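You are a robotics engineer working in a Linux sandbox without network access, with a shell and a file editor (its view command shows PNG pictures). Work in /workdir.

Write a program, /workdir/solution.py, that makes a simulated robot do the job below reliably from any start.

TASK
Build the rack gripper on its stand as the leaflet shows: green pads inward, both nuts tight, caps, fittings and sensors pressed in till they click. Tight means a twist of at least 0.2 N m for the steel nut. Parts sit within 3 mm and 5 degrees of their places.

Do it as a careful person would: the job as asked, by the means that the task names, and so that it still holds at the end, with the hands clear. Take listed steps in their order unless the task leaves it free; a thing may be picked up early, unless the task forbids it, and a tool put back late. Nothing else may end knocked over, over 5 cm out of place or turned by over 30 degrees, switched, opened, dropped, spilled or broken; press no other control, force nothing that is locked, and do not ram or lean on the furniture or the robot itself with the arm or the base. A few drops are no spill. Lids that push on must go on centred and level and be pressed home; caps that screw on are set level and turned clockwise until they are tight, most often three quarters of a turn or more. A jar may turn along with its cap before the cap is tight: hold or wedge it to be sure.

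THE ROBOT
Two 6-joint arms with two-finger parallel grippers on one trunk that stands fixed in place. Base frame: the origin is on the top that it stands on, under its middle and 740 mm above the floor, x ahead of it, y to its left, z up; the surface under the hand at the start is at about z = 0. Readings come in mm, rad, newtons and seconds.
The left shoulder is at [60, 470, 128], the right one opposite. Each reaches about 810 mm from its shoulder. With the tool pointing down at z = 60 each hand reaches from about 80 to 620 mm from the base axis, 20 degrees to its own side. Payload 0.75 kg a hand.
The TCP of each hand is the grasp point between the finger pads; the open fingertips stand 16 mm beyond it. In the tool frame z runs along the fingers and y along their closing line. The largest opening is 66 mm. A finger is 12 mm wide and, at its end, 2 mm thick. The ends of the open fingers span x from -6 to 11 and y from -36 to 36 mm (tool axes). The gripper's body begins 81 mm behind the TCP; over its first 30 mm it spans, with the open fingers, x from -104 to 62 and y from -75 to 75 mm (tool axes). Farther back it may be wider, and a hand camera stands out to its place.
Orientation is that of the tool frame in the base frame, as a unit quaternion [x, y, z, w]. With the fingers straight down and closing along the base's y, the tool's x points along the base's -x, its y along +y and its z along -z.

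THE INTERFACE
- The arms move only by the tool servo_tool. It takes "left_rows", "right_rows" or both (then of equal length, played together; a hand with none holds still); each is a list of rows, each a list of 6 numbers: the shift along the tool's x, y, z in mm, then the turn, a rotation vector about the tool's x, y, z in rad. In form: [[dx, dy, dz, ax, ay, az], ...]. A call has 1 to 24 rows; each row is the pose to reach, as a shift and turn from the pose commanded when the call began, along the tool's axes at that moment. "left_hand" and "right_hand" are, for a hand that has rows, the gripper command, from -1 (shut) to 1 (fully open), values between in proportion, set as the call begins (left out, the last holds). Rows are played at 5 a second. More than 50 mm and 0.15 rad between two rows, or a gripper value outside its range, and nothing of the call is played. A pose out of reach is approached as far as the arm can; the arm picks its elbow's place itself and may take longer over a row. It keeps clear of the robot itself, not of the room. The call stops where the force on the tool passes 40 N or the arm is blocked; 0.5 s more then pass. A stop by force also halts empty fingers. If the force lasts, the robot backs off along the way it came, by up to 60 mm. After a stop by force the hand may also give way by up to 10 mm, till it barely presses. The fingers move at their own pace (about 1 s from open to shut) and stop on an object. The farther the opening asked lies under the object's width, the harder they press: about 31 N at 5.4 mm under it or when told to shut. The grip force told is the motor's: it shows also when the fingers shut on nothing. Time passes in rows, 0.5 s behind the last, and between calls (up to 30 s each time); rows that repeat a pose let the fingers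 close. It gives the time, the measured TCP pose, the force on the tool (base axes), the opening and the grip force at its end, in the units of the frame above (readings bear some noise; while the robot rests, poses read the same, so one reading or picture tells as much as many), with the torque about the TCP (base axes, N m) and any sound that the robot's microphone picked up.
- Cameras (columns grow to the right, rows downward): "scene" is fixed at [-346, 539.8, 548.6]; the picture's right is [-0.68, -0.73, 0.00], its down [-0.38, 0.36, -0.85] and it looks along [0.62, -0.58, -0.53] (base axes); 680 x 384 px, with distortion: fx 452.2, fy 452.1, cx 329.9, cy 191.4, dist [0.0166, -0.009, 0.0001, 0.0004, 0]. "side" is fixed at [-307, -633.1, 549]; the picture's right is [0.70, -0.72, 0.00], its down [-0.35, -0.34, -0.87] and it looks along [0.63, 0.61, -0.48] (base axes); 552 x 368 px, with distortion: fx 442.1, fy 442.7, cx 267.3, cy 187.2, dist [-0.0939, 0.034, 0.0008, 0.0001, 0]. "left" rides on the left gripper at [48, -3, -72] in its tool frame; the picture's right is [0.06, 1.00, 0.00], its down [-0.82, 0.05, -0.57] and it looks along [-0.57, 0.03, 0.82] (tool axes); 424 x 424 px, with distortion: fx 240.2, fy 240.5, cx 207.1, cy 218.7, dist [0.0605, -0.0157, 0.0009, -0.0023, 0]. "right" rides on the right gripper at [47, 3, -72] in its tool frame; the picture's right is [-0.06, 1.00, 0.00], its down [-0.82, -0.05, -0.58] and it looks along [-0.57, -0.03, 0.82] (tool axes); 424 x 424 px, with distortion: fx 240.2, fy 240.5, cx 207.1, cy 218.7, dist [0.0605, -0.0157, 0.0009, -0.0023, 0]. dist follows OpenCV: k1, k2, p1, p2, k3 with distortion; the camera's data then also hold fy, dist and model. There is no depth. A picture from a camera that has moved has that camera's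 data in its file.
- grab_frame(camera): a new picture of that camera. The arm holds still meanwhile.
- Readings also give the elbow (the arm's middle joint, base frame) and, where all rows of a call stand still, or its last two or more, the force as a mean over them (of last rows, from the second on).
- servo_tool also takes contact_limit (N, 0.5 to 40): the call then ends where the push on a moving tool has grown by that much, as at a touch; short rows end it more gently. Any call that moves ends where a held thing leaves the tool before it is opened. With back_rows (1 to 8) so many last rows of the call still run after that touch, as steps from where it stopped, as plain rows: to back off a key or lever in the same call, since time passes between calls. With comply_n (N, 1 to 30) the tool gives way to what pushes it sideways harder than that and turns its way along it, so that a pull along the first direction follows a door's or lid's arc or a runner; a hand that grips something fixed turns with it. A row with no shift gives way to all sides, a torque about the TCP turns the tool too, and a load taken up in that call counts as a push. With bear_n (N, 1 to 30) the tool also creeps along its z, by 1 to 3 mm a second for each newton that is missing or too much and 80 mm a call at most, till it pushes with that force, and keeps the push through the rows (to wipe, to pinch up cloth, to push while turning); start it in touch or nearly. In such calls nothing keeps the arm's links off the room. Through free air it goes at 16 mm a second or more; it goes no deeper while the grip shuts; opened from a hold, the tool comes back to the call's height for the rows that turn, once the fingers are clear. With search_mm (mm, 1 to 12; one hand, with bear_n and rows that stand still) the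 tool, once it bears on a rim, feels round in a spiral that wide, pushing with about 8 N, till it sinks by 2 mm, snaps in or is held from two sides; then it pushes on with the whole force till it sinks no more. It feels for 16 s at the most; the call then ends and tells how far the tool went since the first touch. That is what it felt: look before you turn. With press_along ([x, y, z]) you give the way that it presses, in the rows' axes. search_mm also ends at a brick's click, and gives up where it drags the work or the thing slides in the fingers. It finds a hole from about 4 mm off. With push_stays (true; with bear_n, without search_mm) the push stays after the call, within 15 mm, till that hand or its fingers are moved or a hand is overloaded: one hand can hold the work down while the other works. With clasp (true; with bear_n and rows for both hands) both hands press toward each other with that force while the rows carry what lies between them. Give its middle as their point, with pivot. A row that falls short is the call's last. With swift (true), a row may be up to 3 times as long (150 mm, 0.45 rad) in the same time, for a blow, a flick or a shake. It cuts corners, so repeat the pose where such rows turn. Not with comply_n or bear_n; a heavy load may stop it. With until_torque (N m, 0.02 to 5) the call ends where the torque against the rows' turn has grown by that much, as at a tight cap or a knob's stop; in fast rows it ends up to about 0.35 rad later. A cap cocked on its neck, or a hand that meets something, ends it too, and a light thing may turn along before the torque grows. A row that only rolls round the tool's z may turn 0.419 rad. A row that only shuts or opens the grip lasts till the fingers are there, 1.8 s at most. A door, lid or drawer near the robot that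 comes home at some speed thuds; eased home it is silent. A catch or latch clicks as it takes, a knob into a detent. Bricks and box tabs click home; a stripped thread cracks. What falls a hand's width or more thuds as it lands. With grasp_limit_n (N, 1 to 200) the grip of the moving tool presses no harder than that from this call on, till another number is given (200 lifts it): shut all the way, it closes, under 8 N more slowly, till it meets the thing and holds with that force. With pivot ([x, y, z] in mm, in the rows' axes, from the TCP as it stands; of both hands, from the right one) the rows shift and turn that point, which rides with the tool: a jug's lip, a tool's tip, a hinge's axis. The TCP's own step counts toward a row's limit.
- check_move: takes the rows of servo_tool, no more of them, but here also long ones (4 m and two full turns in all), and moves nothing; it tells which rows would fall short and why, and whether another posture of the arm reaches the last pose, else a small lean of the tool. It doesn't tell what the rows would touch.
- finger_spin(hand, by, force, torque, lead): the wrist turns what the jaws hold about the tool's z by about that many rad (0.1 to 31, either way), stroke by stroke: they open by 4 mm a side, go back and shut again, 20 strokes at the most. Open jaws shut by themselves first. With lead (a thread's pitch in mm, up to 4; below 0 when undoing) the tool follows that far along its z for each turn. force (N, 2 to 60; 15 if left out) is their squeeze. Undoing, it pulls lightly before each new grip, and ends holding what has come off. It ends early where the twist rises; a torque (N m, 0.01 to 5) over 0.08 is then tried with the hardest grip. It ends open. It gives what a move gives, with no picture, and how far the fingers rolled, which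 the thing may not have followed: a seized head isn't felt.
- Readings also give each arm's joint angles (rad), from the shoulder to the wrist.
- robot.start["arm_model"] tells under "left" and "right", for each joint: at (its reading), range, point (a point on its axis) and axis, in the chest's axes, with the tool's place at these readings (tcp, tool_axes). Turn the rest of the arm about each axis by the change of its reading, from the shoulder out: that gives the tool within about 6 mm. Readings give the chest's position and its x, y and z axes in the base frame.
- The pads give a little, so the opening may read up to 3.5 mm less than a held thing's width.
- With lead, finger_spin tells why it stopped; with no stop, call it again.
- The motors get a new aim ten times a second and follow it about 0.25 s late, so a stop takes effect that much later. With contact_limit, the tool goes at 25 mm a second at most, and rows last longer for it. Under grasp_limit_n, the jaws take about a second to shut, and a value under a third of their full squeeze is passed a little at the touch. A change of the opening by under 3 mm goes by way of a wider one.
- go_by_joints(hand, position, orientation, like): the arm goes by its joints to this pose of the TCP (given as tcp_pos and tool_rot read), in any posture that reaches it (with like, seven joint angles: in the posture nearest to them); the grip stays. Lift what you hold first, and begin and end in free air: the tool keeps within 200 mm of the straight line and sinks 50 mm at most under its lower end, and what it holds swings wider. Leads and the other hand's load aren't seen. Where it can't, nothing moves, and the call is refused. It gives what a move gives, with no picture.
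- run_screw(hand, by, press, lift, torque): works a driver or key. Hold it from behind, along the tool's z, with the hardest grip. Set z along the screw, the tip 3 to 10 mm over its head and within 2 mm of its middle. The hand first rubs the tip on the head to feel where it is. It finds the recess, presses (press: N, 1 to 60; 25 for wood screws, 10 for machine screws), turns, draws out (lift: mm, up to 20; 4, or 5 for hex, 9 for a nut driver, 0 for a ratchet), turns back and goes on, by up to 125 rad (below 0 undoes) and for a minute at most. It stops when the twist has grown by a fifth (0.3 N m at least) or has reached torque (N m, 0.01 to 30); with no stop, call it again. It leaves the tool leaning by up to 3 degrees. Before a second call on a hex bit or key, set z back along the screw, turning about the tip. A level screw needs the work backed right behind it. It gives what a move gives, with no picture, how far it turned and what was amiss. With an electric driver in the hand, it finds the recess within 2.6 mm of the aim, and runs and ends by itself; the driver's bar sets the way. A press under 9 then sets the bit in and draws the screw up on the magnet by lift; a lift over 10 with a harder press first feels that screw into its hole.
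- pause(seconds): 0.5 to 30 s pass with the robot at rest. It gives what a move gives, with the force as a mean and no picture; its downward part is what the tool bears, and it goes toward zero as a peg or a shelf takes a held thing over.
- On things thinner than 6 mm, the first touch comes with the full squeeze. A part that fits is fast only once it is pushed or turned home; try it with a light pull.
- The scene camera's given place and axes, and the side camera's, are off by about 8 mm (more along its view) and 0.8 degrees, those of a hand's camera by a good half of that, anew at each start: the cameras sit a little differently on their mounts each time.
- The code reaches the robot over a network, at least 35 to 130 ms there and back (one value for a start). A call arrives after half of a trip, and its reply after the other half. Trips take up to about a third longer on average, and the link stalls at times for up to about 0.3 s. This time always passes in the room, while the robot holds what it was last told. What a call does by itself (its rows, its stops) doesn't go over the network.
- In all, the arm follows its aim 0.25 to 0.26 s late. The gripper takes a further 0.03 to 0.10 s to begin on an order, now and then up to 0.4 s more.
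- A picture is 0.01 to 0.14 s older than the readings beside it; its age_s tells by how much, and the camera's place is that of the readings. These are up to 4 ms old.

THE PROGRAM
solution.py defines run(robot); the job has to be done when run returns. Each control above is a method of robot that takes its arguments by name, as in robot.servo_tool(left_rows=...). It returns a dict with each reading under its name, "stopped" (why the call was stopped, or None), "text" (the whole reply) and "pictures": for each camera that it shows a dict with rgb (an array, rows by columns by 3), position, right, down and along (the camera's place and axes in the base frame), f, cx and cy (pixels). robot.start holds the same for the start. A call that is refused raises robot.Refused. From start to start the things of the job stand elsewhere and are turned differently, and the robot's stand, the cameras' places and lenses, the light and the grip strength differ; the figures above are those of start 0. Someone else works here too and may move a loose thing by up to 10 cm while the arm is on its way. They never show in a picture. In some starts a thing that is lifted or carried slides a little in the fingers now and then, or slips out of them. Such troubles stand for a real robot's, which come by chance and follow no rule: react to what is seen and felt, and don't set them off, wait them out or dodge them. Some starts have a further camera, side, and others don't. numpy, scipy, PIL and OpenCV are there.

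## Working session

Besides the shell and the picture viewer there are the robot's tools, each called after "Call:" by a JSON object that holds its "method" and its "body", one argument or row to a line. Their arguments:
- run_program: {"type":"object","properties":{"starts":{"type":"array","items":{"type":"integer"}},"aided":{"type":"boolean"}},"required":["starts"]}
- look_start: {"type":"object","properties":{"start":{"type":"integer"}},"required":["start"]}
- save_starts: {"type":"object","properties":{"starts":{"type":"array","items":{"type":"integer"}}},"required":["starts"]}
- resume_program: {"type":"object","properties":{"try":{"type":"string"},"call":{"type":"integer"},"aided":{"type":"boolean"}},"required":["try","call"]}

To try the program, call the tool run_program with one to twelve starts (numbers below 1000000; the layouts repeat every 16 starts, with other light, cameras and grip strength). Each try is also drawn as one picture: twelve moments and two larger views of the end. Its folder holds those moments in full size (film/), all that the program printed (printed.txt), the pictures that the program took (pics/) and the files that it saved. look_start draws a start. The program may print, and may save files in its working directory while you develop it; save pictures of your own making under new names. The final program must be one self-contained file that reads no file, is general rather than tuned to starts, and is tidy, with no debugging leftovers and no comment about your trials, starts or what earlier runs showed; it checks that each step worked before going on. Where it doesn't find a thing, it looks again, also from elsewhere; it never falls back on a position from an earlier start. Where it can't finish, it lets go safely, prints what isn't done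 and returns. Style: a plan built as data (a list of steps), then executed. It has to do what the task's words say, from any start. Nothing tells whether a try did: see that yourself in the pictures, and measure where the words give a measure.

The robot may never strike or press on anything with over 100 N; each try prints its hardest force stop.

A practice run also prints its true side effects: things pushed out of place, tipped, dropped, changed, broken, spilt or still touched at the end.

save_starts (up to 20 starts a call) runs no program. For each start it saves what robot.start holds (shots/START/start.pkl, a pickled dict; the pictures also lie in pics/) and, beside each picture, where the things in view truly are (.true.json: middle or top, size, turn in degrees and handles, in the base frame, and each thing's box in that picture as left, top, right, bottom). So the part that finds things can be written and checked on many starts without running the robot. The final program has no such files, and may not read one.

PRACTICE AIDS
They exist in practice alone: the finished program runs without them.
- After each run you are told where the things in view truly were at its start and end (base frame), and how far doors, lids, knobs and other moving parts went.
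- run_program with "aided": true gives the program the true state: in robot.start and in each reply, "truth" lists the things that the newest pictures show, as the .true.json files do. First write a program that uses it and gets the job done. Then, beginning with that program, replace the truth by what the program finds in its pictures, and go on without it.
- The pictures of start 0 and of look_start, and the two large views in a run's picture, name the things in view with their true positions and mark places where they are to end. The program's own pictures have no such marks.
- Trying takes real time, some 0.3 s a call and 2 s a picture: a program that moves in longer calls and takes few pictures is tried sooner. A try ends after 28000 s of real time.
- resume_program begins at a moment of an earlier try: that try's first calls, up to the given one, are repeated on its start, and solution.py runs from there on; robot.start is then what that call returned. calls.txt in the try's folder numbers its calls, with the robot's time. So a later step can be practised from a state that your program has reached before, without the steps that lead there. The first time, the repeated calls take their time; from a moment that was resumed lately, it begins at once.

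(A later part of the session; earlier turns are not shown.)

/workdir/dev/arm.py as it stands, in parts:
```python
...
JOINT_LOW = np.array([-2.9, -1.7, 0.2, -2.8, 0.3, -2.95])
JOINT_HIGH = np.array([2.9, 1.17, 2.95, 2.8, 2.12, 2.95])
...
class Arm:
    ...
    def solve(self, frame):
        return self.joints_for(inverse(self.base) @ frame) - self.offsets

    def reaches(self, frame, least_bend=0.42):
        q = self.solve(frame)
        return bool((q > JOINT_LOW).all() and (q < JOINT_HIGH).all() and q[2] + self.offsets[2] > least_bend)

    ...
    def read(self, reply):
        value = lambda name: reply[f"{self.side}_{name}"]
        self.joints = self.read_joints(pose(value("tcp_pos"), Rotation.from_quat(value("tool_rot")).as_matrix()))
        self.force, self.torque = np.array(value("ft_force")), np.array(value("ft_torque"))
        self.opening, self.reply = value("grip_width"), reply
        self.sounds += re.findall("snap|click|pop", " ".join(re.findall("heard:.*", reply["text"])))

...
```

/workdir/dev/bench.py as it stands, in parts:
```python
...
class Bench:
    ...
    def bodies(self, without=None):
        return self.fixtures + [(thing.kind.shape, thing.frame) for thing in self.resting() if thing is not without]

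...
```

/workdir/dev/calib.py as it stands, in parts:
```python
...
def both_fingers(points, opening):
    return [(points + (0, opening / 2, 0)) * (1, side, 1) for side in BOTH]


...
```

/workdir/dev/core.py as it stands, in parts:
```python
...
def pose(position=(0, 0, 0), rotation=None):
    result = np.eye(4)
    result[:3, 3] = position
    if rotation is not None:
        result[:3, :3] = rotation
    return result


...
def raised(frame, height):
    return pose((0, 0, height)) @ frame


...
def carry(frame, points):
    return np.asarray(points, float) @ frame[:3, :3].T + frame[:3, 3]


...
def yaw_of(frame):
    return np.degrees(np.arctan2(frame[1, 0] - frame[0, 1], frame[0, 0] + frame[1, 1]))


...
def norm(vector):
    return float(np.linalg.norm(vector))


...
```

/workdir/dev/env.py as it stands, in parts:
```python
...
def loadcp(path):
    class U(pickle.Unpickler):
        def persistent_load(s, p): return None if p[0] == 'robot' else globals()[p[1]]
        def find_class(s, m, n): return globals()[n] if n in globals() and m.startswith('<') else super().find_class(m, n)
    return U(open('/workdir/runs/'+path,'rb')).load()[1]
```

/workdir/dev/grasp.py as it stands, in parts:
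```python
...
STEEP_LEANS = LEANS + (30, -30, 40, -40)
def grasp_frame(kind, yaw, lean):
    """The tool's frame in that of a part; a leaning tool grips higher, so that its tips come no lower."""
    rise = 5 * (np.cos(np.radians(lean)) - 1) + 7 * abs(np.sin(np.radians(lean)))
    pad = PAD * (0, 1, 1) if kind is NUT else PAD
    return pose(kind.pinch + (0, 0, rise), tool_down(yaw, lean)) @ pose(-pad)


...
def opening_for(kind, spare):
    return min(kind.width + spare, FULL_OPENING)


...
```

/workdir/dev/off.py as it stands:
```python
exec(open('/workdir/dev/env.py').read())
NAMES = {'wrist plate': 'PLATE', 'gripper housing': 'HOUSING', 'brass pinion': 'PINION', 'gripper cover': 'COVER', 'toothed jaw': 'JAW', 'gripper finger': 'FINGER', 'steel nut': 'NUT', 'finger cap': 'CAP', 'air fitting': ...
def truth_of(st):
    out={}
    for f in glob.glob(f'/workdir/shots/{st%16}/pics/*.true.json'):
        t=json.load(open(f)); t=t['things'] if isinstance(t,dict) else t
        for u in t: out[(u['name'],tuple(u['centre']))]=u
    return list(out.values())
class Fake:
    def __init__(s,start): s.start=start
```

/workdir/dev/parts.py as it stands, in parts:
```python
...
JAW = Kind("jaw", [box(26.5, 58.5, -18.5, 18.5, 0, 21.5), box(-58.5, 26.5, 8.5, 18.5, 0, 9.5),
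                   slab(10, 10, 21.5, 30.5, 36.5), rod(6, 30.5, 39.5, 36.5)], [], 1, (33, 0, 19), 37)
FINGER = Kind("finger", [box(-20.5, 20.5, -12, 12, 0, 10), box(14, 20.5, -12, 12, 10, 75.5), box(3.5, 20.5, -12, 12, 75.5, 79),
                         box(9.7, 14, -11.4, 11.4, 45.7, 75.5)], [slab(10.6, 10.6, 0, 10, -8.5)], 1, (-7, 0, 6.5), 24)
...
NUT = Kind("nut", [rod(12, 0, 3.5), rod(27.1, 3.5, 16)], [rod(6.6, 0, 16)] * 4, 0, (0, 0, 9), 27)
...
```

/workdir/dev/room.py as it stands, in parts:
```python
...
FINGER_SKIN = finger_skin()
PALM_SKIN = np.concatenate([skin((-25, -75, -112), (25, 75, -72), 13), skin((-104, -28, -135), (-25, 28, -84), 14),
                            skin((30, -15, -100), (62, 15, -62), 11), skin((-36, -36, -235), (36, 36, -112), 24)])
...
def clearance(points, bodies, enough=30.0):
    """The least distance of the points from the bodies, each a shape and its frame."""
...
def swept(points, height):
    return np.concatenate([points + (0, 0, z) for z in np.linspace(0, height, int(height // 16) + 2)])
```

```bash
cd /workdir/runs; sed -n '/mount the right finger/,/centre the left/p' 027_start113/say.txt | awk '/^ *8[6-9][0-9] |^ *9[0-9][0-9] |^[a-z#]/' | grep -v "see stand\|see housing" | cut -c1-170 | sed 's/ lag \[[^]]*\]//' | tail -n +8 | grep -v "^ *9[01][0-9] l\|^ *9[5-6][0-9] r"
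```

```text
 863 l rows 2   pad [157.   42.2  34.8] F [-0.5  1.8  3.2] w 40.5 
   865 see finger 0.66 n257 [-0.6  0.3  0.4] [-0.1  0.   0.1]
 866 l rows 2   pad [155.6  41.   31.1] F [0.5 2.2 3.3] w 40.5 
 867 l rows 3   pad [156.5  38.8  22.6] F [ 1.3 -4.   5.1] w 40.5 
 868 l rows 3   pad [155.7  41.    8.7] F [ 0.5 -3.3  4.7] w 40.5 
 869 l rows 2   pad [156.5  41.    7.4] F [-3.  12.7 -1. ] w 40.5 
pick miss [0.21 0.28 0.51]
   871 see finger 0.67 n176 [-0.   0.   0.2] [0.1 0.  0.1]
 872 l rows 6 open 0  pad [156.5  40.6   7.8] F [-3.6 11.8 -0.4] w 23.4 
 873 l rows 7   pad [156.5  39.6  37. ] F [-0.4  1.7 -7.2] w 23.4 
   875 see finger held 0.63 n154 [-0.1  0.1 -0.3] [ 0.4  0.1 -0.1]
   875 see finger held wide 0.62 n156 [-0.3  0.1 -0.4] [0.7 1.1 0. ]
 876 l rows 20   pad [318.3 -15.3 141. ] F [-5.3  8.8 -3.9] w 23.4 
   878 see finger held 0.66 n156 [-0.1 -0.  -0.2] [ 0.1  0.7 -0.1]
   878 see finger held wide 0.68 n165 [-0.2 -0.  -0.2] [ 0.2  0.9 -0.2]
   878 see jaw 0.47 n159 [ 0.3 -0.1 -0.2] [-0.1  0.   0.2]
 879 l rows 5   pad [320.  -14.8 120.7] F [ 2.1 -1.9  2.5] w 23.4 
 880 l rows 2   pad [319.1 -15.6 115.2] F [ 4.2 -7.7  4.7] w 23.4 
   882 see finger held 0.63 n155 [-0.  0. -0.] [ 0.   0.2 -0. ]
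   882 see finger held wide 0.64 n155 [-0.1  0.  -0. ] [-0.   0.6 -0.1]
   882 see jaw 0.55 n101 [ 0.1 -0.5 -0.3] [-0.3  0.1  0.1]
 883 l rows 2   pad [319.7 -15.4 114.6] F [-1.3  0.7  1. ] w 23.4 
 884 l rows 2   pad [319.8 -15.5 110. ] F [-3.   4.4  0.8] w 23.4 
 885 l rows 2   pad [320.1 -16.1 106. ] F [ 3.1 -4.8  5.3] w 23.4 
 886 l rows 2   pad [319.7 -15.7 104.3] F [ 3.3 -5.5  3.9] w 23.4 
align miss [0.34 0.4  0.19]
 887 l rows 2   pad [319.  -14.7  97.7] F [ 3.9 -7.1  3.9] w 23.4 
 888 l rows 2   pad [319.1 -16.7  96.9] F [ 3.6 -5.2  3.8] w 23.4 
 889 l rows 2   pad [320.  -14.9  92.1] F [ 3.4 -6.4  4.9] w 23.4 
 890 l rows 2   pad [319.4 -16.1  89.1] F [ 2.7 -6.1  3.4] w 23.4 
 891 l rows 2   pad [319.6 -15.7  88.4] F [ 1.6 -3.5  3.2] w 23.4 
 892 l rows 2   pad [319.8 -15.9  87.3] F [ 1.6 -3.6  4.5] w 23.4 
 893 l rows 2   pad [319.3 -15.7  84.5] F [ 1.7 -3.8  4.6] w 23.4 
 894 l rows 2   pad [319.5 -16.1  82.6] F [ 2.1 -4.6  8.2] w 23.4 
 895 l rows 2   pad [319.7 -16.3  82.5] F [ 4.4 -8.4 12.9] w 23.4 
 896 l rows 2   pad [319.8 -16.4  82.5] F [ 3.6 -5.7 12. ] w 23.4 
lowered to 0.0 [0.91 0.03 0.6 ]
 897 l rows 3 open 54  pad [319.7 -16.5  85.3] F [-6.9 11.8 -5. ] w 54.2 
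 898 l rows 12   pad [319.6 -16.4 182. ] F [-11.   19.   -8.8] w 54.2 
   900 see finger 0.69 n240 [-0.2  0.5 -0.4] [-0.   0.4  0.2]
   900 see finger wide 0.70 n240 [-0.1  0.6 -0.7] [-0.   0.5  0.2]
##### press in the left cap
way True left 6.531690189214393 lean 19.999999999999993 yaw 91.94964846075858 [460.  10.   0.] [315.98 106.23  84.35]
   904 see cap 0.72 n120 [ 3.1 -1.6 -2.5] [ 0.1 -0.2 -0.1]
   908 see cap 0.60 n120 [ 2.4 -0.9 -1. ] [-0.1 -0.3 -0. ]
pick miss [0.86 0.08 0.69]
   917 see cap 0.45 n119 [ 0.3 -0.2  0.9] [-0.2 -0.1  0. ]
   921 see cap held 0.77 n50 [ 1.6  0.5 -0. ] [ 0.3 -2.8 -0. ]
 923 l rows 30   pad [315.3 105.8 136.9] F [  5.9 -11.    4.5] w 14.4 
   925 see cap held 0.68 n50 [-0.   0.1  0.1] [ 0.1 -0.2 -0. ]
   925 see cap held wide 0.69 n50 [-0.1  0.1  0.2] [ 0.2 -0.3  0. ]
   925 see finger 0.73 n137 [-0.1  0.2  0.4] [0.1 0.  0.4]
 926 l rows 3   pad [315.  105.3 124.2] F [ 5.2 -9.1  3.3] w 14.4 
 927 l rows 2   pad [316.7 106.7 117.1] F [ 5.6 -9.6  3.5] w 14.4 
   929 see cap held 0.72 n50 [ 0.1  0.1 -0.1] [-0. -0. -0.]
   929 see finger 0.71 n127 [-0.1  0.1  0.4] [ 0.1 -0.   0.1]
 930 l rows 2   pad [315.3 106.4 116.8] F [-2.   2.6 -1.1] w 14.4 
 931 l rows 2   pad [317.3 105.4 115.9] F [-0.8  1.7  3.3] w 14.4 
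 932 l rows 2   pad [317.1 104.7 110.3] F [ 1.9 -3.9  5.9] w 14.4 
 933 l rows 2   pad [315.8 106.4 106.4] F [ 2.5 -2.8  5. ] w 14.4 
align miss [0.74 0.03 0.13]
 934 l rows 3  {'bear_n': 22, 'search_mm': 3} pad [315.9 108.5  91.9] F [ 2.  -5.   4.4] w 14.4 the left tool went since the first touch: [-0.3, 2.1, -8
push at -3.0 [2.45 3.04 1.86]
 935 l rows 3 open 46  pad [317.5 109.   92.2] F [ 0.7 -0.5  0.7] w 46.4 
 937 l rows 6   pad [317.1 109.2 141.9] F [-0.6  2.2 -7.2] w 46.4 
   939 see cap 0.80 n88 [-0.2 -0.6 -0.8] [-0.2  0.1 -0. ]
##### press in the right cap
way True right 8.190152180547843 lean 0.0 yaw -88.57416797411138 [ 436. -274.    0.] [319.72 -14.39  84.45]
 941 l rows 24   pad [244.9 402.1 262.2] F [2.2 1.5 0.8] w 46.4 
 942 r rows 17 open 32  pad [ 434.5 -274.1   88.8] F [2.  0.4 6. ] w 32.3 
   944 see cap 0.85 n89 [ 1.5 -1.5 -2.8] [-0.2 -0.1  0.1]
   944 see fitting 0.77 n170 [-1.  -0.9 -0.5] [-0. -0.  0.]
 945 r rows 9   pad [ 435.6 -275.7   35.3] F [1.7 1.7 4.7] w 32.3 
 946 r rows 2   pad [ 436.6 -275.1   29. ] F [1.2 0.1 4.5] w 32.3 
   948 see cap 0.85 n119 [ 1.6 -0.3 -0.5] [ 0.  -0.4  0. ]
 949 r rows 2   pad [ 436.7 -275.6   23.5] F [1.  0.5 5.3] w 32.3 
pick miss [0.37 0.16 0.27]
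   954 see cap 0.76 n119 [ 1.   0.1 -0.9] [-0.  -0.4  0.1]
   958 see cap held 0.81 n45 [ 0.7 -0.1  0.4] [-0.2 -1.  -0. ]
   962 see cap held 0.56 n45 [ 0.1 -0.1  0.1] [ 0. -0. -0.]
   962 see cap held wide 0.56 n45 [ 0.1 -0.1  0.2] [-0. -0. -0.]
   962 see finger 0.81 n92 [-0.   0.   0.2] [-0.  -0.1  0.1]
   966 see cap held 0.47 n45 [ 0.2 -0.  -0.7] [-0.1  0.1 -0. ]
   966 see cap held wide 0.53 n45 [ 0.8 -0.1 -2. ] [-0.1  0.2 -0. ]
   966 see finger 0.31 n98 [ 2.2 -0.   0.3] [-0.1  0.2  0.1]
 970 r rows 2   pad [319.6 -15.5 105.2] F [ -8.1 -13.   -3.3] w 14.7 
align miss [2.54 0.45 0.42]
 971 r rows 6   pad [319.2 -12.7 132.2] F [-4.7 -7.6 -2.1] w 14.7 
   973 see cap held 0.60 n45 [ 0.2 -0.  -0.6] [-0.  0. -0.]
   973 see cap held wide 0.63 n45 [ 0.7 -0.1 -1.6] [ 0.1  0.1 -0. ]
   973 see finger 0.29 n92 [0.3 0.3 0.1] [0.  0.1 0. ]
 974 r rows 3   pad [321.  -13.8 121.6] F [4.6 8.8 3.6] w 14.7 
 975 r rows 2   pad [319.7 -11.3 119. ] F [4.3 4.8 4.2] w 14.7 
   977 see cap held 0.52 n45 [ 0.1 -0.  -0.4] [0.  0.2 0. ]
   977 see cap held wide 0.56 n45 [ 0.5 -0.1 -1.3] [ 0.   0.4 -0. ]
   977 see finger 0.29 n97 [-3.4 -0.6  0.8] [ 0.2  0.8 -0.3]
 978 r rows 2   pad [319.6 -12.3 113.7] F [4.1 6.2 4. ] w 14.7 
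 979 r rows 2   pad [320.8 -13.6 111.9] F [3.  4.1 4. ] w 14.7 
 980 r rows 2   pad [318.6 -11.9 111.8] F [-0.8 -1.7  2. ] w 14.7 
 981 r rows 2   pad [319.9 -11.5 108.6] F [1.4 2.5 5.1] w 14.7 
align miss [1.29 2.14 0.6 ]
 982 r rows 3  {'bear_n': 22, 'search_mm': 3} pad [318.9 -15.2  90. ] F [3.3 5.8 5.2] w 14.7 the right tool went since the first touch: [-0.9, -3.9, -9.
push at -5.0 [2.16 5.01 3.25]
 983 r rows 3 open 46  pad [318.8 -15.8  90. ] F [-2.3 -2.9 -1.7] w 45.8 
 985 r rows 7   pad [318.  -14.6 135.4] F [-0.2 -0.5 -6.2] w 45.8 
   987 see cap 0.76 n118 [ 1.3 -0.8 -0.6] [ 0.2 -1.   0.1]
##### centre the left jaw
```

```bash
cd /workdir/dev; python3 sv.py 027_start113 900 962 966 973 -g; grep -E "^ 9(5[5-9]|6[0-9]) r" ../runs/027_start113/say.txt | cut -c1-120; grep -B8 -A3 "left the tool" ../runs/027_start119/say.txt | grep -v "see stand\|see hous" | cut -c1-150
```

```text
 955 r rows 6 open 0  pad [ 435.2 -275.6    8.6] lag [ 0  2  3 -3 -2  3] F [-3.9 -2.   5.6] w 14.7 
 956 r rows 8   pad [ 434.5 -276.5   38. ] lag [-1 37 18 -1 -4 -2] F [-0.4  0.2 -6.9] w 14.7 
 960 r rows 26   pad [318.1 -11.3 137.9] lag [ 1  9 -4  0  2  3] F [1.1 2.7 6. ] w 14.7 
 963 r rows 3   pad [318.  -12.8 121.9] lag [ 3  8  3 -5 -2  6] F [2.8 5.1 5.4] w 14.7 
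 964 r rows 2   pad [319.1 -13.6 116.9] lag [ 4  8  3 -2  4  0] F [1.7 5.6 4.7] w 14.7 
 967 r rows 2   pad [320.  -13.  113.8] lag [  3  10   1   1   5 -10] F [2.2 3.  4. ] w 14.7 
 968 r rows 2   pad [320.5 -13.3 111.1] lag [ 3  9  1 -1  5 -6] F [1.  4.2 4.3] w 14.7 
 969 r rows 2   pad [319.8 -12.5 106.4] lag [ 3  8  8 -5 -4 -1] F [2.4 3.8 5.1] w 14.7 
 324 r rows 3   pad [ 260.7 -356.    22.9] lag [ 5 -8 -8 10  1  5] F [ 3.3 -0.6  6.1] w 53.6 
 325 r rows 2   pad [ 260.3 -356.2   20.6] lag [ 5 -6 -5 20 -2 -4] F [ 2.1 -0.1  5. ] w 53.6 
pick miss [1.33 0.55 0.35]
   327 see jaw 0.42 n255 [-0.3  0.6 -1.1] [ 0.   0.2 -0.1]
 328 r rows 6 open 0  pad [ 259.2 -355.7   21. ] lag [ 5 -5 -3 20 -2 -2] F [ 0.4 -0.3  6.4] w 36.4 
 329 r rows 6   pad [ 257.9 -357.2   53.1] lag [ 5 13 11 11 -5 -5] F [-0.2  0.7 -9.5] w 36.4 
   331 see jaw held 0.48 n236 [-0.2  0.4  0.3] [0.4 0.6 0.4]
   331 see jaw held wide 0.51 n231 [-0.8 -0.1  3. ] [1.  1.5 0.5]
 332 r rows 26   pad [ 281.1 -344.8  150.8] lag [0 0 0 0 0 0] F [9.8 3.4 1. ] w 0.0 stopped in row 8 (right hand): the held thing left the tool; the c
TROUBLE the right arm was stopped on its way
   TRUTH [([570.0, -264.0, 21.0], 159.0, 0), ([266.0, -385.0, 21.0], 105.0, 0)]
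== checkpoint trouble call 333 time 539.5
```

View /workdir/v/o.png

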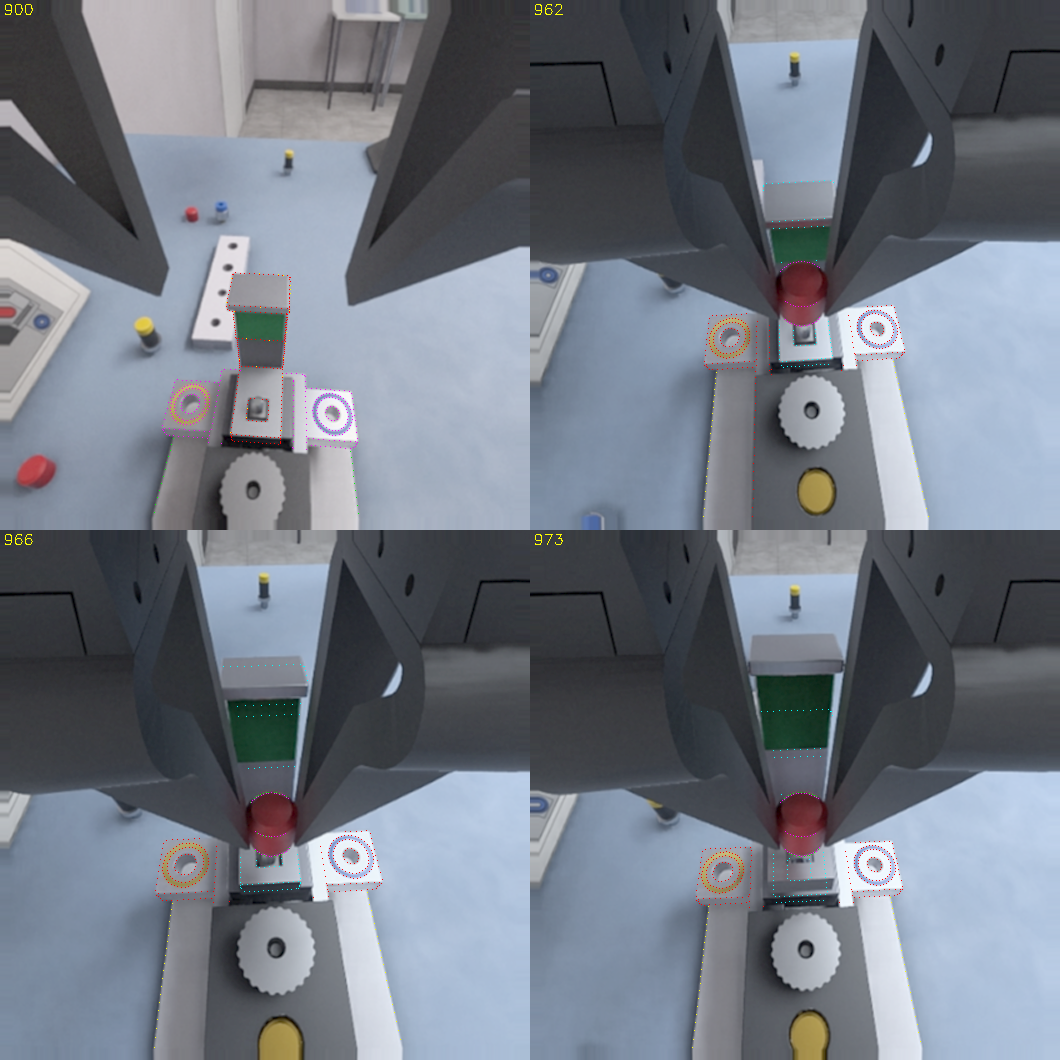

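```bash
cd /workdir/runs; sed -n '/press in the left sensor/,$p' 027_start114/say.txt | awk '/set down/{exit} {print}' | tail -n 22 | grep -v "see stand\|see housing" | cut -c1-150;  sed -n '/mount the left finger/,$p' 027_start124/say.txt | awk '/set down/{exit} {print}' | tail -n 18 | grep -v "see stand\|see housing" | cut -c1-150; sed -n '/press in the left sensor/,$p' 027_start113/say.txt | awk '/set down/{exit} {print}' | tail -n 12 | grep -v "see stand\|see housing" | cut -c1-150; for s in 113 114 116 117 119 120 121 122 123 124; do grep -A6 "set down" 027_start$s/say.txt | grep "see \|TRUTH" | cut -c1-130 | grep -v "stand\|housing" | paste - - | sed "s/^/$s/" | cut -c1-200; done
```

```text
 1441 r rows 2   pad [ 385.1 -352.8   22.9] lag [-4  1 -5  3  1 -4] F [1.3 0.9 4.6] w 28.5 stops so far: 1, the hardest at 42 N
pick miss [1.19 0.05 0.44]
   1443 see sensor 0.71 n239 [0.  0.2 0.4] [-0.  0.  0.]
 1444 r rows 6 open 0  pad [ 384.5 -352.9   21.7] lag [-4  4 -5  5  2 -5] F [-1.8 -0.5  4.6] w 11.5 stops so far: 1, the hardest at 42 N
 1445 r rows 7   pad [ 383.6 -353.2   51.7] lag [-3 39  9  4  1 -3] F [-1.3 -0.7 -9.6] w 11.5 stops so far: 1, the hardest at 42 N
   1447 see sensor held 0.68 n81 [ 0.1 -0.   0.2] [ 0.1 -0.1 -0. ]
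   1447 see sensor held wide 0.69 n81 [ 0.1 -0.   0.2] [ 0.1 -0.1 -0. ]
 1448 r rows 24   pad [151.9 -40.7  59.3] lag [-6  4 -8  2  9 -3] F [2.1 3.  4.1] w 11.5 stops so far: 1, the hardest at 42 N
   1450 see sensor held 0.75 n81 [-0. -0.  0.] [ 0.   0.1 -0. ]
 1451 r rows 4   pad [150.3 -40.   41.7] lag [-6  4 -8 -5  7  0] F [1.3 3.3 5.2] w 11.5 stops so far: 1, the hardest at 42 N
 1452 r rows 3   pad [148.4 -40.1  33. ] lag [-5  5 -7 -2  7  6] F [0.3 2.4 4.9] w 11.5 stops so far: 1, the hardest at 42 N
 1453 r rows 2   pad [149.2 -39.5  27.6] lag [-5  4 -6  6  3  2] F [0.4 2.1 4. ] w 11.5 stops so far: 1, the hardest at 42 N
 1454 r rows 2   pad [149.4 -40.3  24.8] lag [-4  3 -5  3  3  1] F [-0.2  3.   4.6] w 11.5 stops so far: 1, the hardest at 42 N
 1455 r rows 2   pad [149.3 -40.2  22. ] lag [-5  4 -6  0  7  0] F [0.1 1.5 4.5] w 11.5 stops so far: 1, the hardest at 42 N
 1456 r rows 2   pad [149.3 -39.3  20.9] lag [-4  0 -8 -1  9 -7] F [0.  4.  9.4] w 11.5 stops so far: 1, the hardest at 42 N
 1457 r rows 2   pad [149.3 -39.2  20.8] lag [ -4  -3 -10  -1  11 -10] F [ 0.9  6.  15. ] w 11.5 stops so far: 1, the hardest at 42 N
 1458 r rows 2   pad [149.4 -38.9  20.7] lag [ -5  -6 -12   0  10  -9] F [ 2.3  8.5 17.4] w 11.5 stops so far: 1, the hardest at 42 N
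lowered to -1.0 [1.23 0.95 0.57]
 1459 r rows 3 open 43  pad [149.6 -40.   19.8] lag [-2 26  4  2  6  2] F [-1.1 -2.8 -1.4] w 43.5 stops so far: 1, the hardest at 42 N
 1460 r rows 7   pad [149.9 -40.6  72.5] lag [-4 43  9  4  2 -6] F [-0.5 -1.6 -8.8] w 43.5 stops so far: 1, the hardest at 42 N
   808 see finger 0.70 n197 [-0.5  0.   0.2] [ 0.1  0.  -0.1]
 809 r rows 6 open 0  pad [ 480.2 -313.1    5.2] lag [ 2  1  5 -1  2 -1] F [-6.9 -2.2  5.6] w 23.5 
 810 r rows 8   pad [ 479.9 -312.8   34.3] lag [ 1 41 14  2 -5 -2] F [ 1.4  1.2 -6.2] w 24.0 
   812 see finger held 0.08 n170 [0.7 0.1 0. ] [-0.1  0.2  0.4]
   812 see finger held wide 0.19 n190 [ 5.4  0.2 -5.9] [ 0.3 -6.6 -1.5]
 814 r rows 26   pad [143.8 -38.9  41. ] lag [-2  9 -9  1  6  0] F [1.3 3.  4.5] w 23.5 
   816 see finger held 0.13 n166 [ 0.9 -0.2  0.3] [ 0.1 -0.1 -0.4]
   816 see finger held wide 0.16 n200 [ 0.9  0.1 -4.9] [-0.6 -1.3 -0. ]
 817 r rows 3   pad [143.8 -39.4  31.3] lag [ -3  -2 -13  -4  15   0] F [ 1.2  1.6 15.6] w 23.5 
 818 r rows 3   pad [143.8 -38.3  26.1] lag [ -3 -22 -12   1  15   0] F [ 1.4  0.1 22.5] w 23.2 
 819 r rows 3   pad [144.  -37.6  25.8] lag [ -2 -53 -13  -2  22   4] F [-0.7 -5.8 37.6] w 23.2 
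 820 r rows 2   pad [144.1 -36.7  25.5] lag [ -1 -52  -4  -4   4   7] F [ -3.4 -18.   27.7] w 23.0 
 821 r rows 2   pad [144.2 -36.4  25.4] lag [ -1 -52 -23  -4  13   5] F [ 0.6  0.6 39.4] w 23.0 
lowered to 19.6 [ 3.74 19.57  0.56]
 822 r rows 3 open 54  pad [143.  -35.4  25.6] lag [ 2 13 -4 -1  4  1] F [0.1 0.3 1.9] w 54.0 
 823 r rows 10   pad [141.7 -38.3 110.6] lag [ 0 36 20  0 -5  3] F [-0.5 -1.  -7.9] w 54.0 
 1234 r rows 4   pad [148.8 -40.   39.6] lag [-3  1 -2 -3  5 -3] F [1.5 1.9 5.3] w 11.5 
 1235 r rows 2   pad [148.8 -40.   33.8] lag [-3  2 -4  3 10 -4] F [1.5 1.5 5.6] w 11.5 
 1236 r rows 2   pad [148.7 -40.3  28.2] lag [-2 -1 -1  1  8 -2] F [-0.2  2.5  4.9] w 11.5 
 1237 r rows 2   pad [148.6 -40.2  24. ] lag [ 0  1  0  0  7 -1] F [-0.7 -0.9  4.1] w 11.5 
 1238 r rows 2   pad [148.7 -38.8  20.9] lag [ 3  3 -2 -7  5  0] F [-0.4  1.2  6.8] w 11.5 
 1239 r rows 2   pad [148.9 -38.5  20.8] lag [ 1  2 -9  1 11 -1] F [ 1.   6.2 15.5] w 11.5 
 1240 r rows 2   pad [149.1 -38.6  20.8] lag [ 2 -3 -8  4  4  1] F [ 1.5 10.  14.3] w 11.5 
lowered to -0.8 [1.64 0.8  0.86]
 1241 r rows 3 open 43  pad [148.8 -39.6  20.2] lag [-2 13  7  2  1 -1] F [-1.9 -6.5 -1.1] w 43.5 
 1242 r rows 7   pad [148.3 -41.9  68.3] lag [-1 39 17  0 -4  0] F [-0.1  0.  -7. ] w 43.5 
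113   766 see finger 0.78 n218 [-0.4  1.6 -0.4] [-0.1  0.5 -0.2]	   TRUTH [([445.0, -158.0, 40.0], 89.0, 0), ([146.0, -41.0, 40.0], -1.0, 0)]
113   854 see finger 0.77 n259 [ 0.9 -0.8 -0.1] [0.1 0.1 0.2]	   TRUTH [([147.0, 38.0, 40.0], 179.0, 0), ([314.0, 108.0, 113.0], 91.0, 0)]
113   861 see finger 0.69 n274 [-1.4  0.2  0.5] [0.2 0.4 0. ]	   1096 see fitting 0.65 n217 [ 0.3 -1.5 -0.8] [ 0.1 -0.   0. ]
113   TRUTH [([387.0, -281.0, 14.0], 0.0, 0), ([144.0, -45.0, 14.0], 42.0, 0)]	   1244 see sensor 0.70 n229 [-0.4  1.8 -1.4] [-0.1 -0.  -0. ]
113   TRUTH [([415.0, -94.0, 20.0], 58.0, 0), ([145.0, -41.0, 20.0], -31.0, 0)]	
114   498 see nut 0.68 n193 [-0.7 -0.4 -1.2] [-0.1  0.  -0. ]	   TRUTH [([128.0, -22.0, 8.0], -139.0, 0), ([619.0, -238.0, 8.0], 83.0, 0)]
114   671 see nut 0.61 n161 [-0.9 -0.2 -2.2] [ 0.1  0.1 -0. ]	   TRUTH [([315.0, 68.0, 78.0], 123.0, 0), ([152.0, 38.0, 8.0], -8.0, 0)]
114   678 see nut 0.64 n170 [-1.2  0.8 -1.5] [-0.  0.  0.]	   861 see finger 0.76 n225 [0.4 1.2 0.2] [0.1 0.3 0.2]
114   TRUTH [([421.0, -94.0, 40.0], 146.0, 0), ([171.0, -1.0, 40.0], 0.0, 0)]	   1055 see cap 0.74 n120 [ 7.9 -0.3 -3.9] [ 0.4 -0.5  0. ]
114   TRUTH [([156.0, -2.0, 8.0], 158.0, 0), ([214.0, -402.0, 8.0], 59.0, 0)]	   1059 see cap 0.90 n76 [-0.2  0.8 -0.3] [0.1 0.  0. ]
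114   1250 see fitting 0.71 n215 [ 0.3  1.2 -0.7] [-0.1 -0.1 -0. ]	   TRUTH [([426.0, -146.0, 14.0], 148.0, 0), ([151.0, 40.0, 14.0], -171.0, 0)]
114   1391 see fitting 0.74 n217 [ 0.6  1.  -0.5] [-0.  -0.1 -0. ]	   TRUTH [([152.0, 39.0, 14.0], 147.0, 0), ([273.0, 110.0, 62.0], -169.0, 0)]
114   1462 see sensor 0.08 n229 [ 2.3 -7.6 -0.6] [-0.2 -0.1  0.1]	   TRUTH [([344.0, -305.0, 20.0], 145.0, 0), ([152.0, -73.0, 8.0], 166.0, 95)]
114   1618 see sensor 0.12 n217 [-4.7  8.1  2.4] [0.8 0.1 0.1]	   TRUTH [([152.0, 54.0, 8.0], -176.0, 95), ([152.0, -73.0, 8.0], 166.0, 95)]
117   447 see nut 0.58 n185 [-1.4  0.9 -1.9] [-0.1 -0.  -0. ]	   TRUTH [([129.0, -22.0, 8.0], 108.0, 0), ([620.0, -187.0, 8.0], -159.0, 0)]
117   629 see nut 0.64 n151 [ 0.5 -0.3 -1.6] [-0.1  0.  -0. ]	   TRUTH [([315.0, 68.0, 78.0], -2.0, 0), ([152.0, -42.0, 8.0], -10.0, 0)]
117   795 see finger 0.78 n211 [1.9 1.4 0.1] [0.1 0.3 0.6]	   TRUTH [([542.0, -176.0, 40.0], -73.0, 0), ([134.0, -41.0, 40.0], 1.0, 0)]
119   525 see cap 0.82 n71 [-0.1 -0.1 -2.7] [-0.2 -0.1  0. ]	   TRUTH [([150.0, -3.0, 8.0], 175.0, 0), ([261.0, -218.0, 8.0], -9.0, 0)]
119   TRUTH [([570.0, -264.0, 21.0], 159.0, 0), ([365.0, 15.0, 73.0], 90.0, 0)]	
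120   480 see nut 0.66 n192 [ 0.5  0.5 -1.2] [-0.1 -0.  -0. ]	   TRUTH [([155.0, 22.0, 8.0], 8.0, 0), ([168.0, -330.0, 8.0], -57.0, 0)]
121   448 see nut 0.56 n191 [ 1.2 -0.6 -2. ] [-0.2 -0.  -0. ]	   TRUTH [([153.0, 40.0, 8.0], 48.0, 0), ([162.0, -380.0, 8.0], -152.0, 0)]
123   309 see sensor 0.13 n229 [10.1 -8.2  2.2] [ 0.1 -0.4  0.1]	   TRUTH [([154.0, -60.0, 8.0], 12.0, 95), ([271.0, -221.0, 20.0], -153.0, 0)]
123   313 see jaw 0.51 n256 [0.  1.1 0.3] [ 0.2 -0.1 -0. ]	   913 see cap 0.83 n107 [-0.9 -0.2 -2.2] [-0.2 -0.3  0. ]
123   TRUTH [([316.0, 120.0, 94.0], 105.0, 14), ([127.0, 39.0, 8.0], -62.0, 0)]	   1188 see fitting 0.60 n216 [-0.3  0.   0.6] [-0.1 -0.   0. ]
123   TRUTH [([148.0, 19.0, 14.0], 165.0, 0), ([118.0, -239.0, 14.0], -129.0, 0)]	   1360 see fitting 0.06 n214 [7.3 2.4 0.9] [ 0.2 -0.2 -0. ]
123   TRUTH [([274.0, 110.0, 62.0], 163.0, 0), ([217.0, 39.0, 14.0], -44.0, 180)]	   1625 see sensor 0.07 n227 [  4.2 -10.9  -0.5] [-0.8 -0.1 -0. ]
123   TRUTH [([154.0, -60.0, 8.0], 12.0, 95), ([154.0, -15.0, 8.0], -170.0, 95)]	
124   510 see nut 0.66 n191 [-0.4 -0.2 -1.4] [-0.1 -0.   0. ]	   TRUTH [([152.0, 41.0, 8.0], 96.0, 0), ([512.0, -152.0, 8.0], 72.0, 0)]
124   825 see finger 0.24 n222 [8.8 1.3 0.7] [ 0.2 -0.4  0.4]	   TRUTH [([277.0, -341.0, 40.0], 91.0, 0), ([188.0, -36.0, 21.0], -4.0, 90)]
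```

```bash
cd /workdir/dev; cat > t10.py <<'E'
exec(open('/workdir/dev/env.py').read())
def why(b, part, leans=STEEP_LEANS):
    kind=part.kind; bodies=b.bodies(part)
    print(kind.name, part.frame[:3,3], yaw_of(part.frame), [(o.kind.name, np.round(o.frame[:2,3]).tolist()) for o in b.loose if o is not part and norm(o.frame[:2,3]-part.frame[:2,3])<110], 'stand', b.built['stand'].frame[:2,3])
    for arm in b.arms:
      if norm(part.frame[:2,3]-arm.shoulder[:2])>760: continue
      for yaw in (0,180) if kind.repeats else range(0,360,45):
        out=[]
        for lean in sorted(leans):
            g=grasp_frame(kind,yaw,lean); tool=part.frame@g
            own=clearance(carry(g,PALM_SKIN),[(kind.shape,pose())])
            q=arm.solve(tool); 
            if not (arm.reaches(tool) and arm.reaches(raised(tool,15))): out.append(f'{lean}:R{np.flatnonzero((q<JOINT_LOW)|(q>JOINT_HIGH)).tolist()}'); continue
            f=np.concatenate(both_fingers(FINGER_SKIN,opening_for(kind,16)))
            tips=clearance(swept(carry(tool,f[f[:,2]>0]),15),bodies,8); hand=clearance(swept(carry(tool,np.r_[f[f[:,2]<=0],PALM_SKIN]),35),bodies,16)
            out.append(f'{lean}:o{own:.0f}t{tips:.0f}h{hand:.0f}')
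        print(' ',arm.side,yaw,' '.join(out))
for cp,kind in (('027_start117/cp_851.pkl',FINGER),('027_start120/cp_820.pkl',FINGER),('027_start119/cp_527.pkl',JAW),('027_start121/cp_580.pkl',NUT),('027_start122/cp_351.pkl',JAW)):
    b=loadcp(cp); print(cp)
    for p in b.loose:
        if p.kind is kind: why(b,p)
E
python3 t10.py
```

```text
027_start117/cp_851.pkl
finger [ 538.11 -179.69    0.07] -73.896000402431 [] stand [313.22  39.05]
  right 0 -40:o4t8h5 -30:o7t8h0 -20:o8t8h0 -10:o8t8h0 0:o10t8h0 10:o15t7h0 20:o21t6h0 30:R[] 40:R[1]
  right 180 -40:R[1] -30:R[1] -20:o11t6h0 -10:o5t7h0 0:o0t8h0 10:o9t8h0 20:o9t8h0 30:o10t8h0 40:o13t8h1
027_start120/cp_820.pkl
finger [ 503.15 -492.54    0.  ] 168.0 [] stand [360.18 -12.95]
  right 0 -40:R[4] -30:R[4] -20:o8t8h16 -10:o8t8h16 0:R[5] 10:R[5] 20:R[5] 30:R[5] 40:R[5]
  right 180 -40:o27t8h16 -30:o18t8h16 -20:o11t8h16 -10:o5t8h16 0:o0t8h16 10:o9t8h16 20:o9t8h16 30:R[4] 40:R[4]
027_start119/cp_527.pkl
jaw [ 581.38 -256.2     0.  ] 162.0 [('nut', [516.0, -336.0])] stand [366.54  -3.51]
  right 0 -40:o30t0h0 -30:o30t0h0 -20:o30t0h0 -10:o30t0h0 0:o30t0h0 10:o30t0h0 20:R[] 30:R[1, 4] 40:R[1, 4]
  right 180 -40:R[1, 4] -30:R[1, 4] -20:R[] -10:o30t0h0 0:o30t0h0 10:o30t0h0 20:o30t0h0 30:o30t0h0 40:o30t0h0
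027_start121/cp_580.pkl
nut [ 154.75 -380.64   -0.06] -5.760867273229042e-06 [('cap', [194.0, -284.0])] stand [311.59  38.79]
  right 0 -40:o30t0h0 -30:o30t0h0 -20:o30t0h0 -10:o30t0h0 0:o30t0h0 10:o30t0h0 20:o30t0h0 30:R[2] 40:R[2]
  right 45 -40:o30t0h9 -30:o30t0h7 -20:o30t0h4 -10:o30t0h2 0:o30t0h0 10:o30t0h0 20:R[2] 30:R[2] 40:R[2]
  right 90 -40:o30t0h0 -30:o30t0h0 -20:o30t0h0 -10:o30t0h0 0:o30t0h0 10:o30t0h0 20:o30t0h0 30:R[2] 40:R[2]
  right 135 -40:o30t0h0 -30:o30t0h0 -20:o30t0h0 -10:o30t0h0 0:o30t0h0 10:o30t0h0 20:o30t0h0 30:o30t0h0 40:o30t0h0
  right 180 -40:R[2] -30:R[2] -20:o30t0h0 -10:o30t0h0 0:o30t0h0 10:o30t0h0 20:o30t0h0 30:o30t0h0 40:o30t0h0
  right 225 -40:R[2] -30:R[2, 5] -20:R[2, 5] -10:R[5] 0:R[5] 10:R[5] 20:R[5] 30:R[5] 40:R[5]
  right 270 -40:R[2] -30:R[2] -20:o30t0h0 -10:o30t0h0 0:o30t0h0 10:o30t0h0 20:o30t0h0 30:o30t0h0 40:o30t0h0
  right 315 -40:o30t0h0 -30:o30t0h0 -20:o30t0h0 -10:o30t0h0 0:o30t0h0 10:o30t0h0 20:o30t0h0 30:o30t0h0 40:o30t0h0
027_start122/cp_351.pkl
jaw [  -5.72 -100.86    0.  ] 168.0 [] stand [264.79  39.44]
  left 0 -40:o30t8h12 -30:o30t8h7 -20:o30t8h0 -10:o30t8h0 0:o30t8h0 10:o30t8h0 20:o30t8h0 30:o30t8h0 40:o30t8h0
  left 180 -40:o30t8h0 -30:o30t8h0 -20:o30t8h0 -10:o30t8h0 0:o30t8h0 10:o30t8h0 20:o30t8h0 30:o30t8h3 40:o30t8h12
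  right 0 -40:o30t8h12 -30:o30t8h7 -20:o30t8h0 -10:o30t8h0 0:o30t8h0 10:o30t8h0 20:o30t8h0 30:o30t8h0 40:o30t8h0
  right 180 -40:o30t8h0 -30:o30t8h0 -20:o30t8h0 -10:o30t8h0 0:o30t8h0 10:o30t8h0 20:o30t8h0 30:o30t8h3 40:o30t8h12
```

```bash
cd /workdir/dev; python3 - <<'E'
import cv2,numpy as np
ims=[]
for s in (117,119,120,121,122,115):
    a=cv2.imread(f'/workdir/runs/027_start{s}/film.png'); ims.append(a[615:985,0:640])
M=np.vstack([np.hstack(ims[i:i+2]) for i in (0,2,4)]); cv2.imwrite('/workdir/v/o.png',M)
E
cat > t11.py <<'E'
exec(open('/workdir/dev/off.py').read())
for st in range(16):
    T=truth_of(st); s=[t for t in T if 'stand' in t['name']]
    print(st, ' '.join(f"{NAMES[t['name']][:4]}({t['centre'][0]:.0f},{t['centre'][1]:.0f}{',%d'%t['yaw'] if NAMES[t['name']] in('JAW','FINGER') else ''})" for t in sorted(T,key=lambda t:t['name']) if NAMES.get(t['name']) in ('JAW','FINGER','NUT')), [(t['name'],t['centre']) for t in s][:1])
print({t['name'] for st in range(16) for t in truth_of(st)})
E
python3 t11.py
```

```text
0 FING(413,-223,84) FING(286,-163,125) NUT(263,-384) NUT(182,-135) JAW(52,-212,-155) JAW(527,-286,154) []
1 FING(445,-158,89) FING(105,-277,-139) NUT(98,-40) NUT(437,-428) JAW(176,41,-73) JAW(230,-183,-104) []
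2 FING(421,-94,146) FING(504,-366,45) NUT(347,-429) NUT(619,-238) JAW(198,-138,82) JAW(280,-170,-74) []
3 FING(344,-486,-3) FING(455,-349,-163) NUT(160,-336) NUT(384,-362) JAW(218,-92,-58) JAW(324,-217,-105) []
4 FING(425,-19,93) FING(449,-354,1) NUT(273,-437) NUT(137,-348) JAW(170,-214,27) JAW(296,-249,-94) []
5 FING(542,-176,-73) FING(377,-386,94) NUT(146,-288) NUT(620,-187) JAW(110,-76,90) JAW(488,-334,147) []
6 FING(234,-267,86) FING(229,-387,89) NUT(134,-344) NUT(123,-229) JAW(336,-311,90) JAW(231,-146,-99) []
7 FING(343,-179,-94) FING(458,-431,-101) NUT(299,-278) NUT(506,-342) JAW(570,-263,159) JAW(263,-391,111) []
8 FING(168,-112,-169) FING(511,-489,167) NUT(267,-233) NUT(168,-330) JAW(180,27,90) JAW(395,-456,39) []
9 FING(190,-84,113) FING(407,-360,71) NUT(267,-116) NUT(162,-380) JAW(233,-372,104) JAW(107,-221,38) []
10 FING(233,-150,9) FING(135,-203,-102) NUT(456,-264) NUT(43,-281) JAW(-13,-99,169) JAW(320,-416,-172) []
11 FING(421,-15,21) FING(431,127,0) NUT(207,-327) NUT(214,2) JAW(492,-382,-44) JAW(592,-264,158) []
12 FING(277,-341,91) FING(483,-320,-87) NUT(307,-413) NUT(512,-152) JAW(210,-219,49) JAW(78,-286,47) []
13 FING(488,-334,-136) FING(520,-262,151) NUT(133,-308) NUT(220,-304) JAW(313,-464,156) JAW(286,-230,75) []
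14 FING(367,-297,48) FING(430,-177,68) NUT(46,-330) NUT(444,-261) JAW(256,-240,-38) JAW(44,-120,-81) []
15 FING(617,-394,178) FING(452,-340,29) NUT(396,-406) NUT(236,-176) JAW(49,-125,76) JAW(340,-197,-97) []
{'gripper finger', 'gripper cover', 'wrist plate', 'toothed jaw', 'steel nut', 'jaw sensor', 'finger cap', 'gripper housing', 'air fitting', 'brass pinion'}
```

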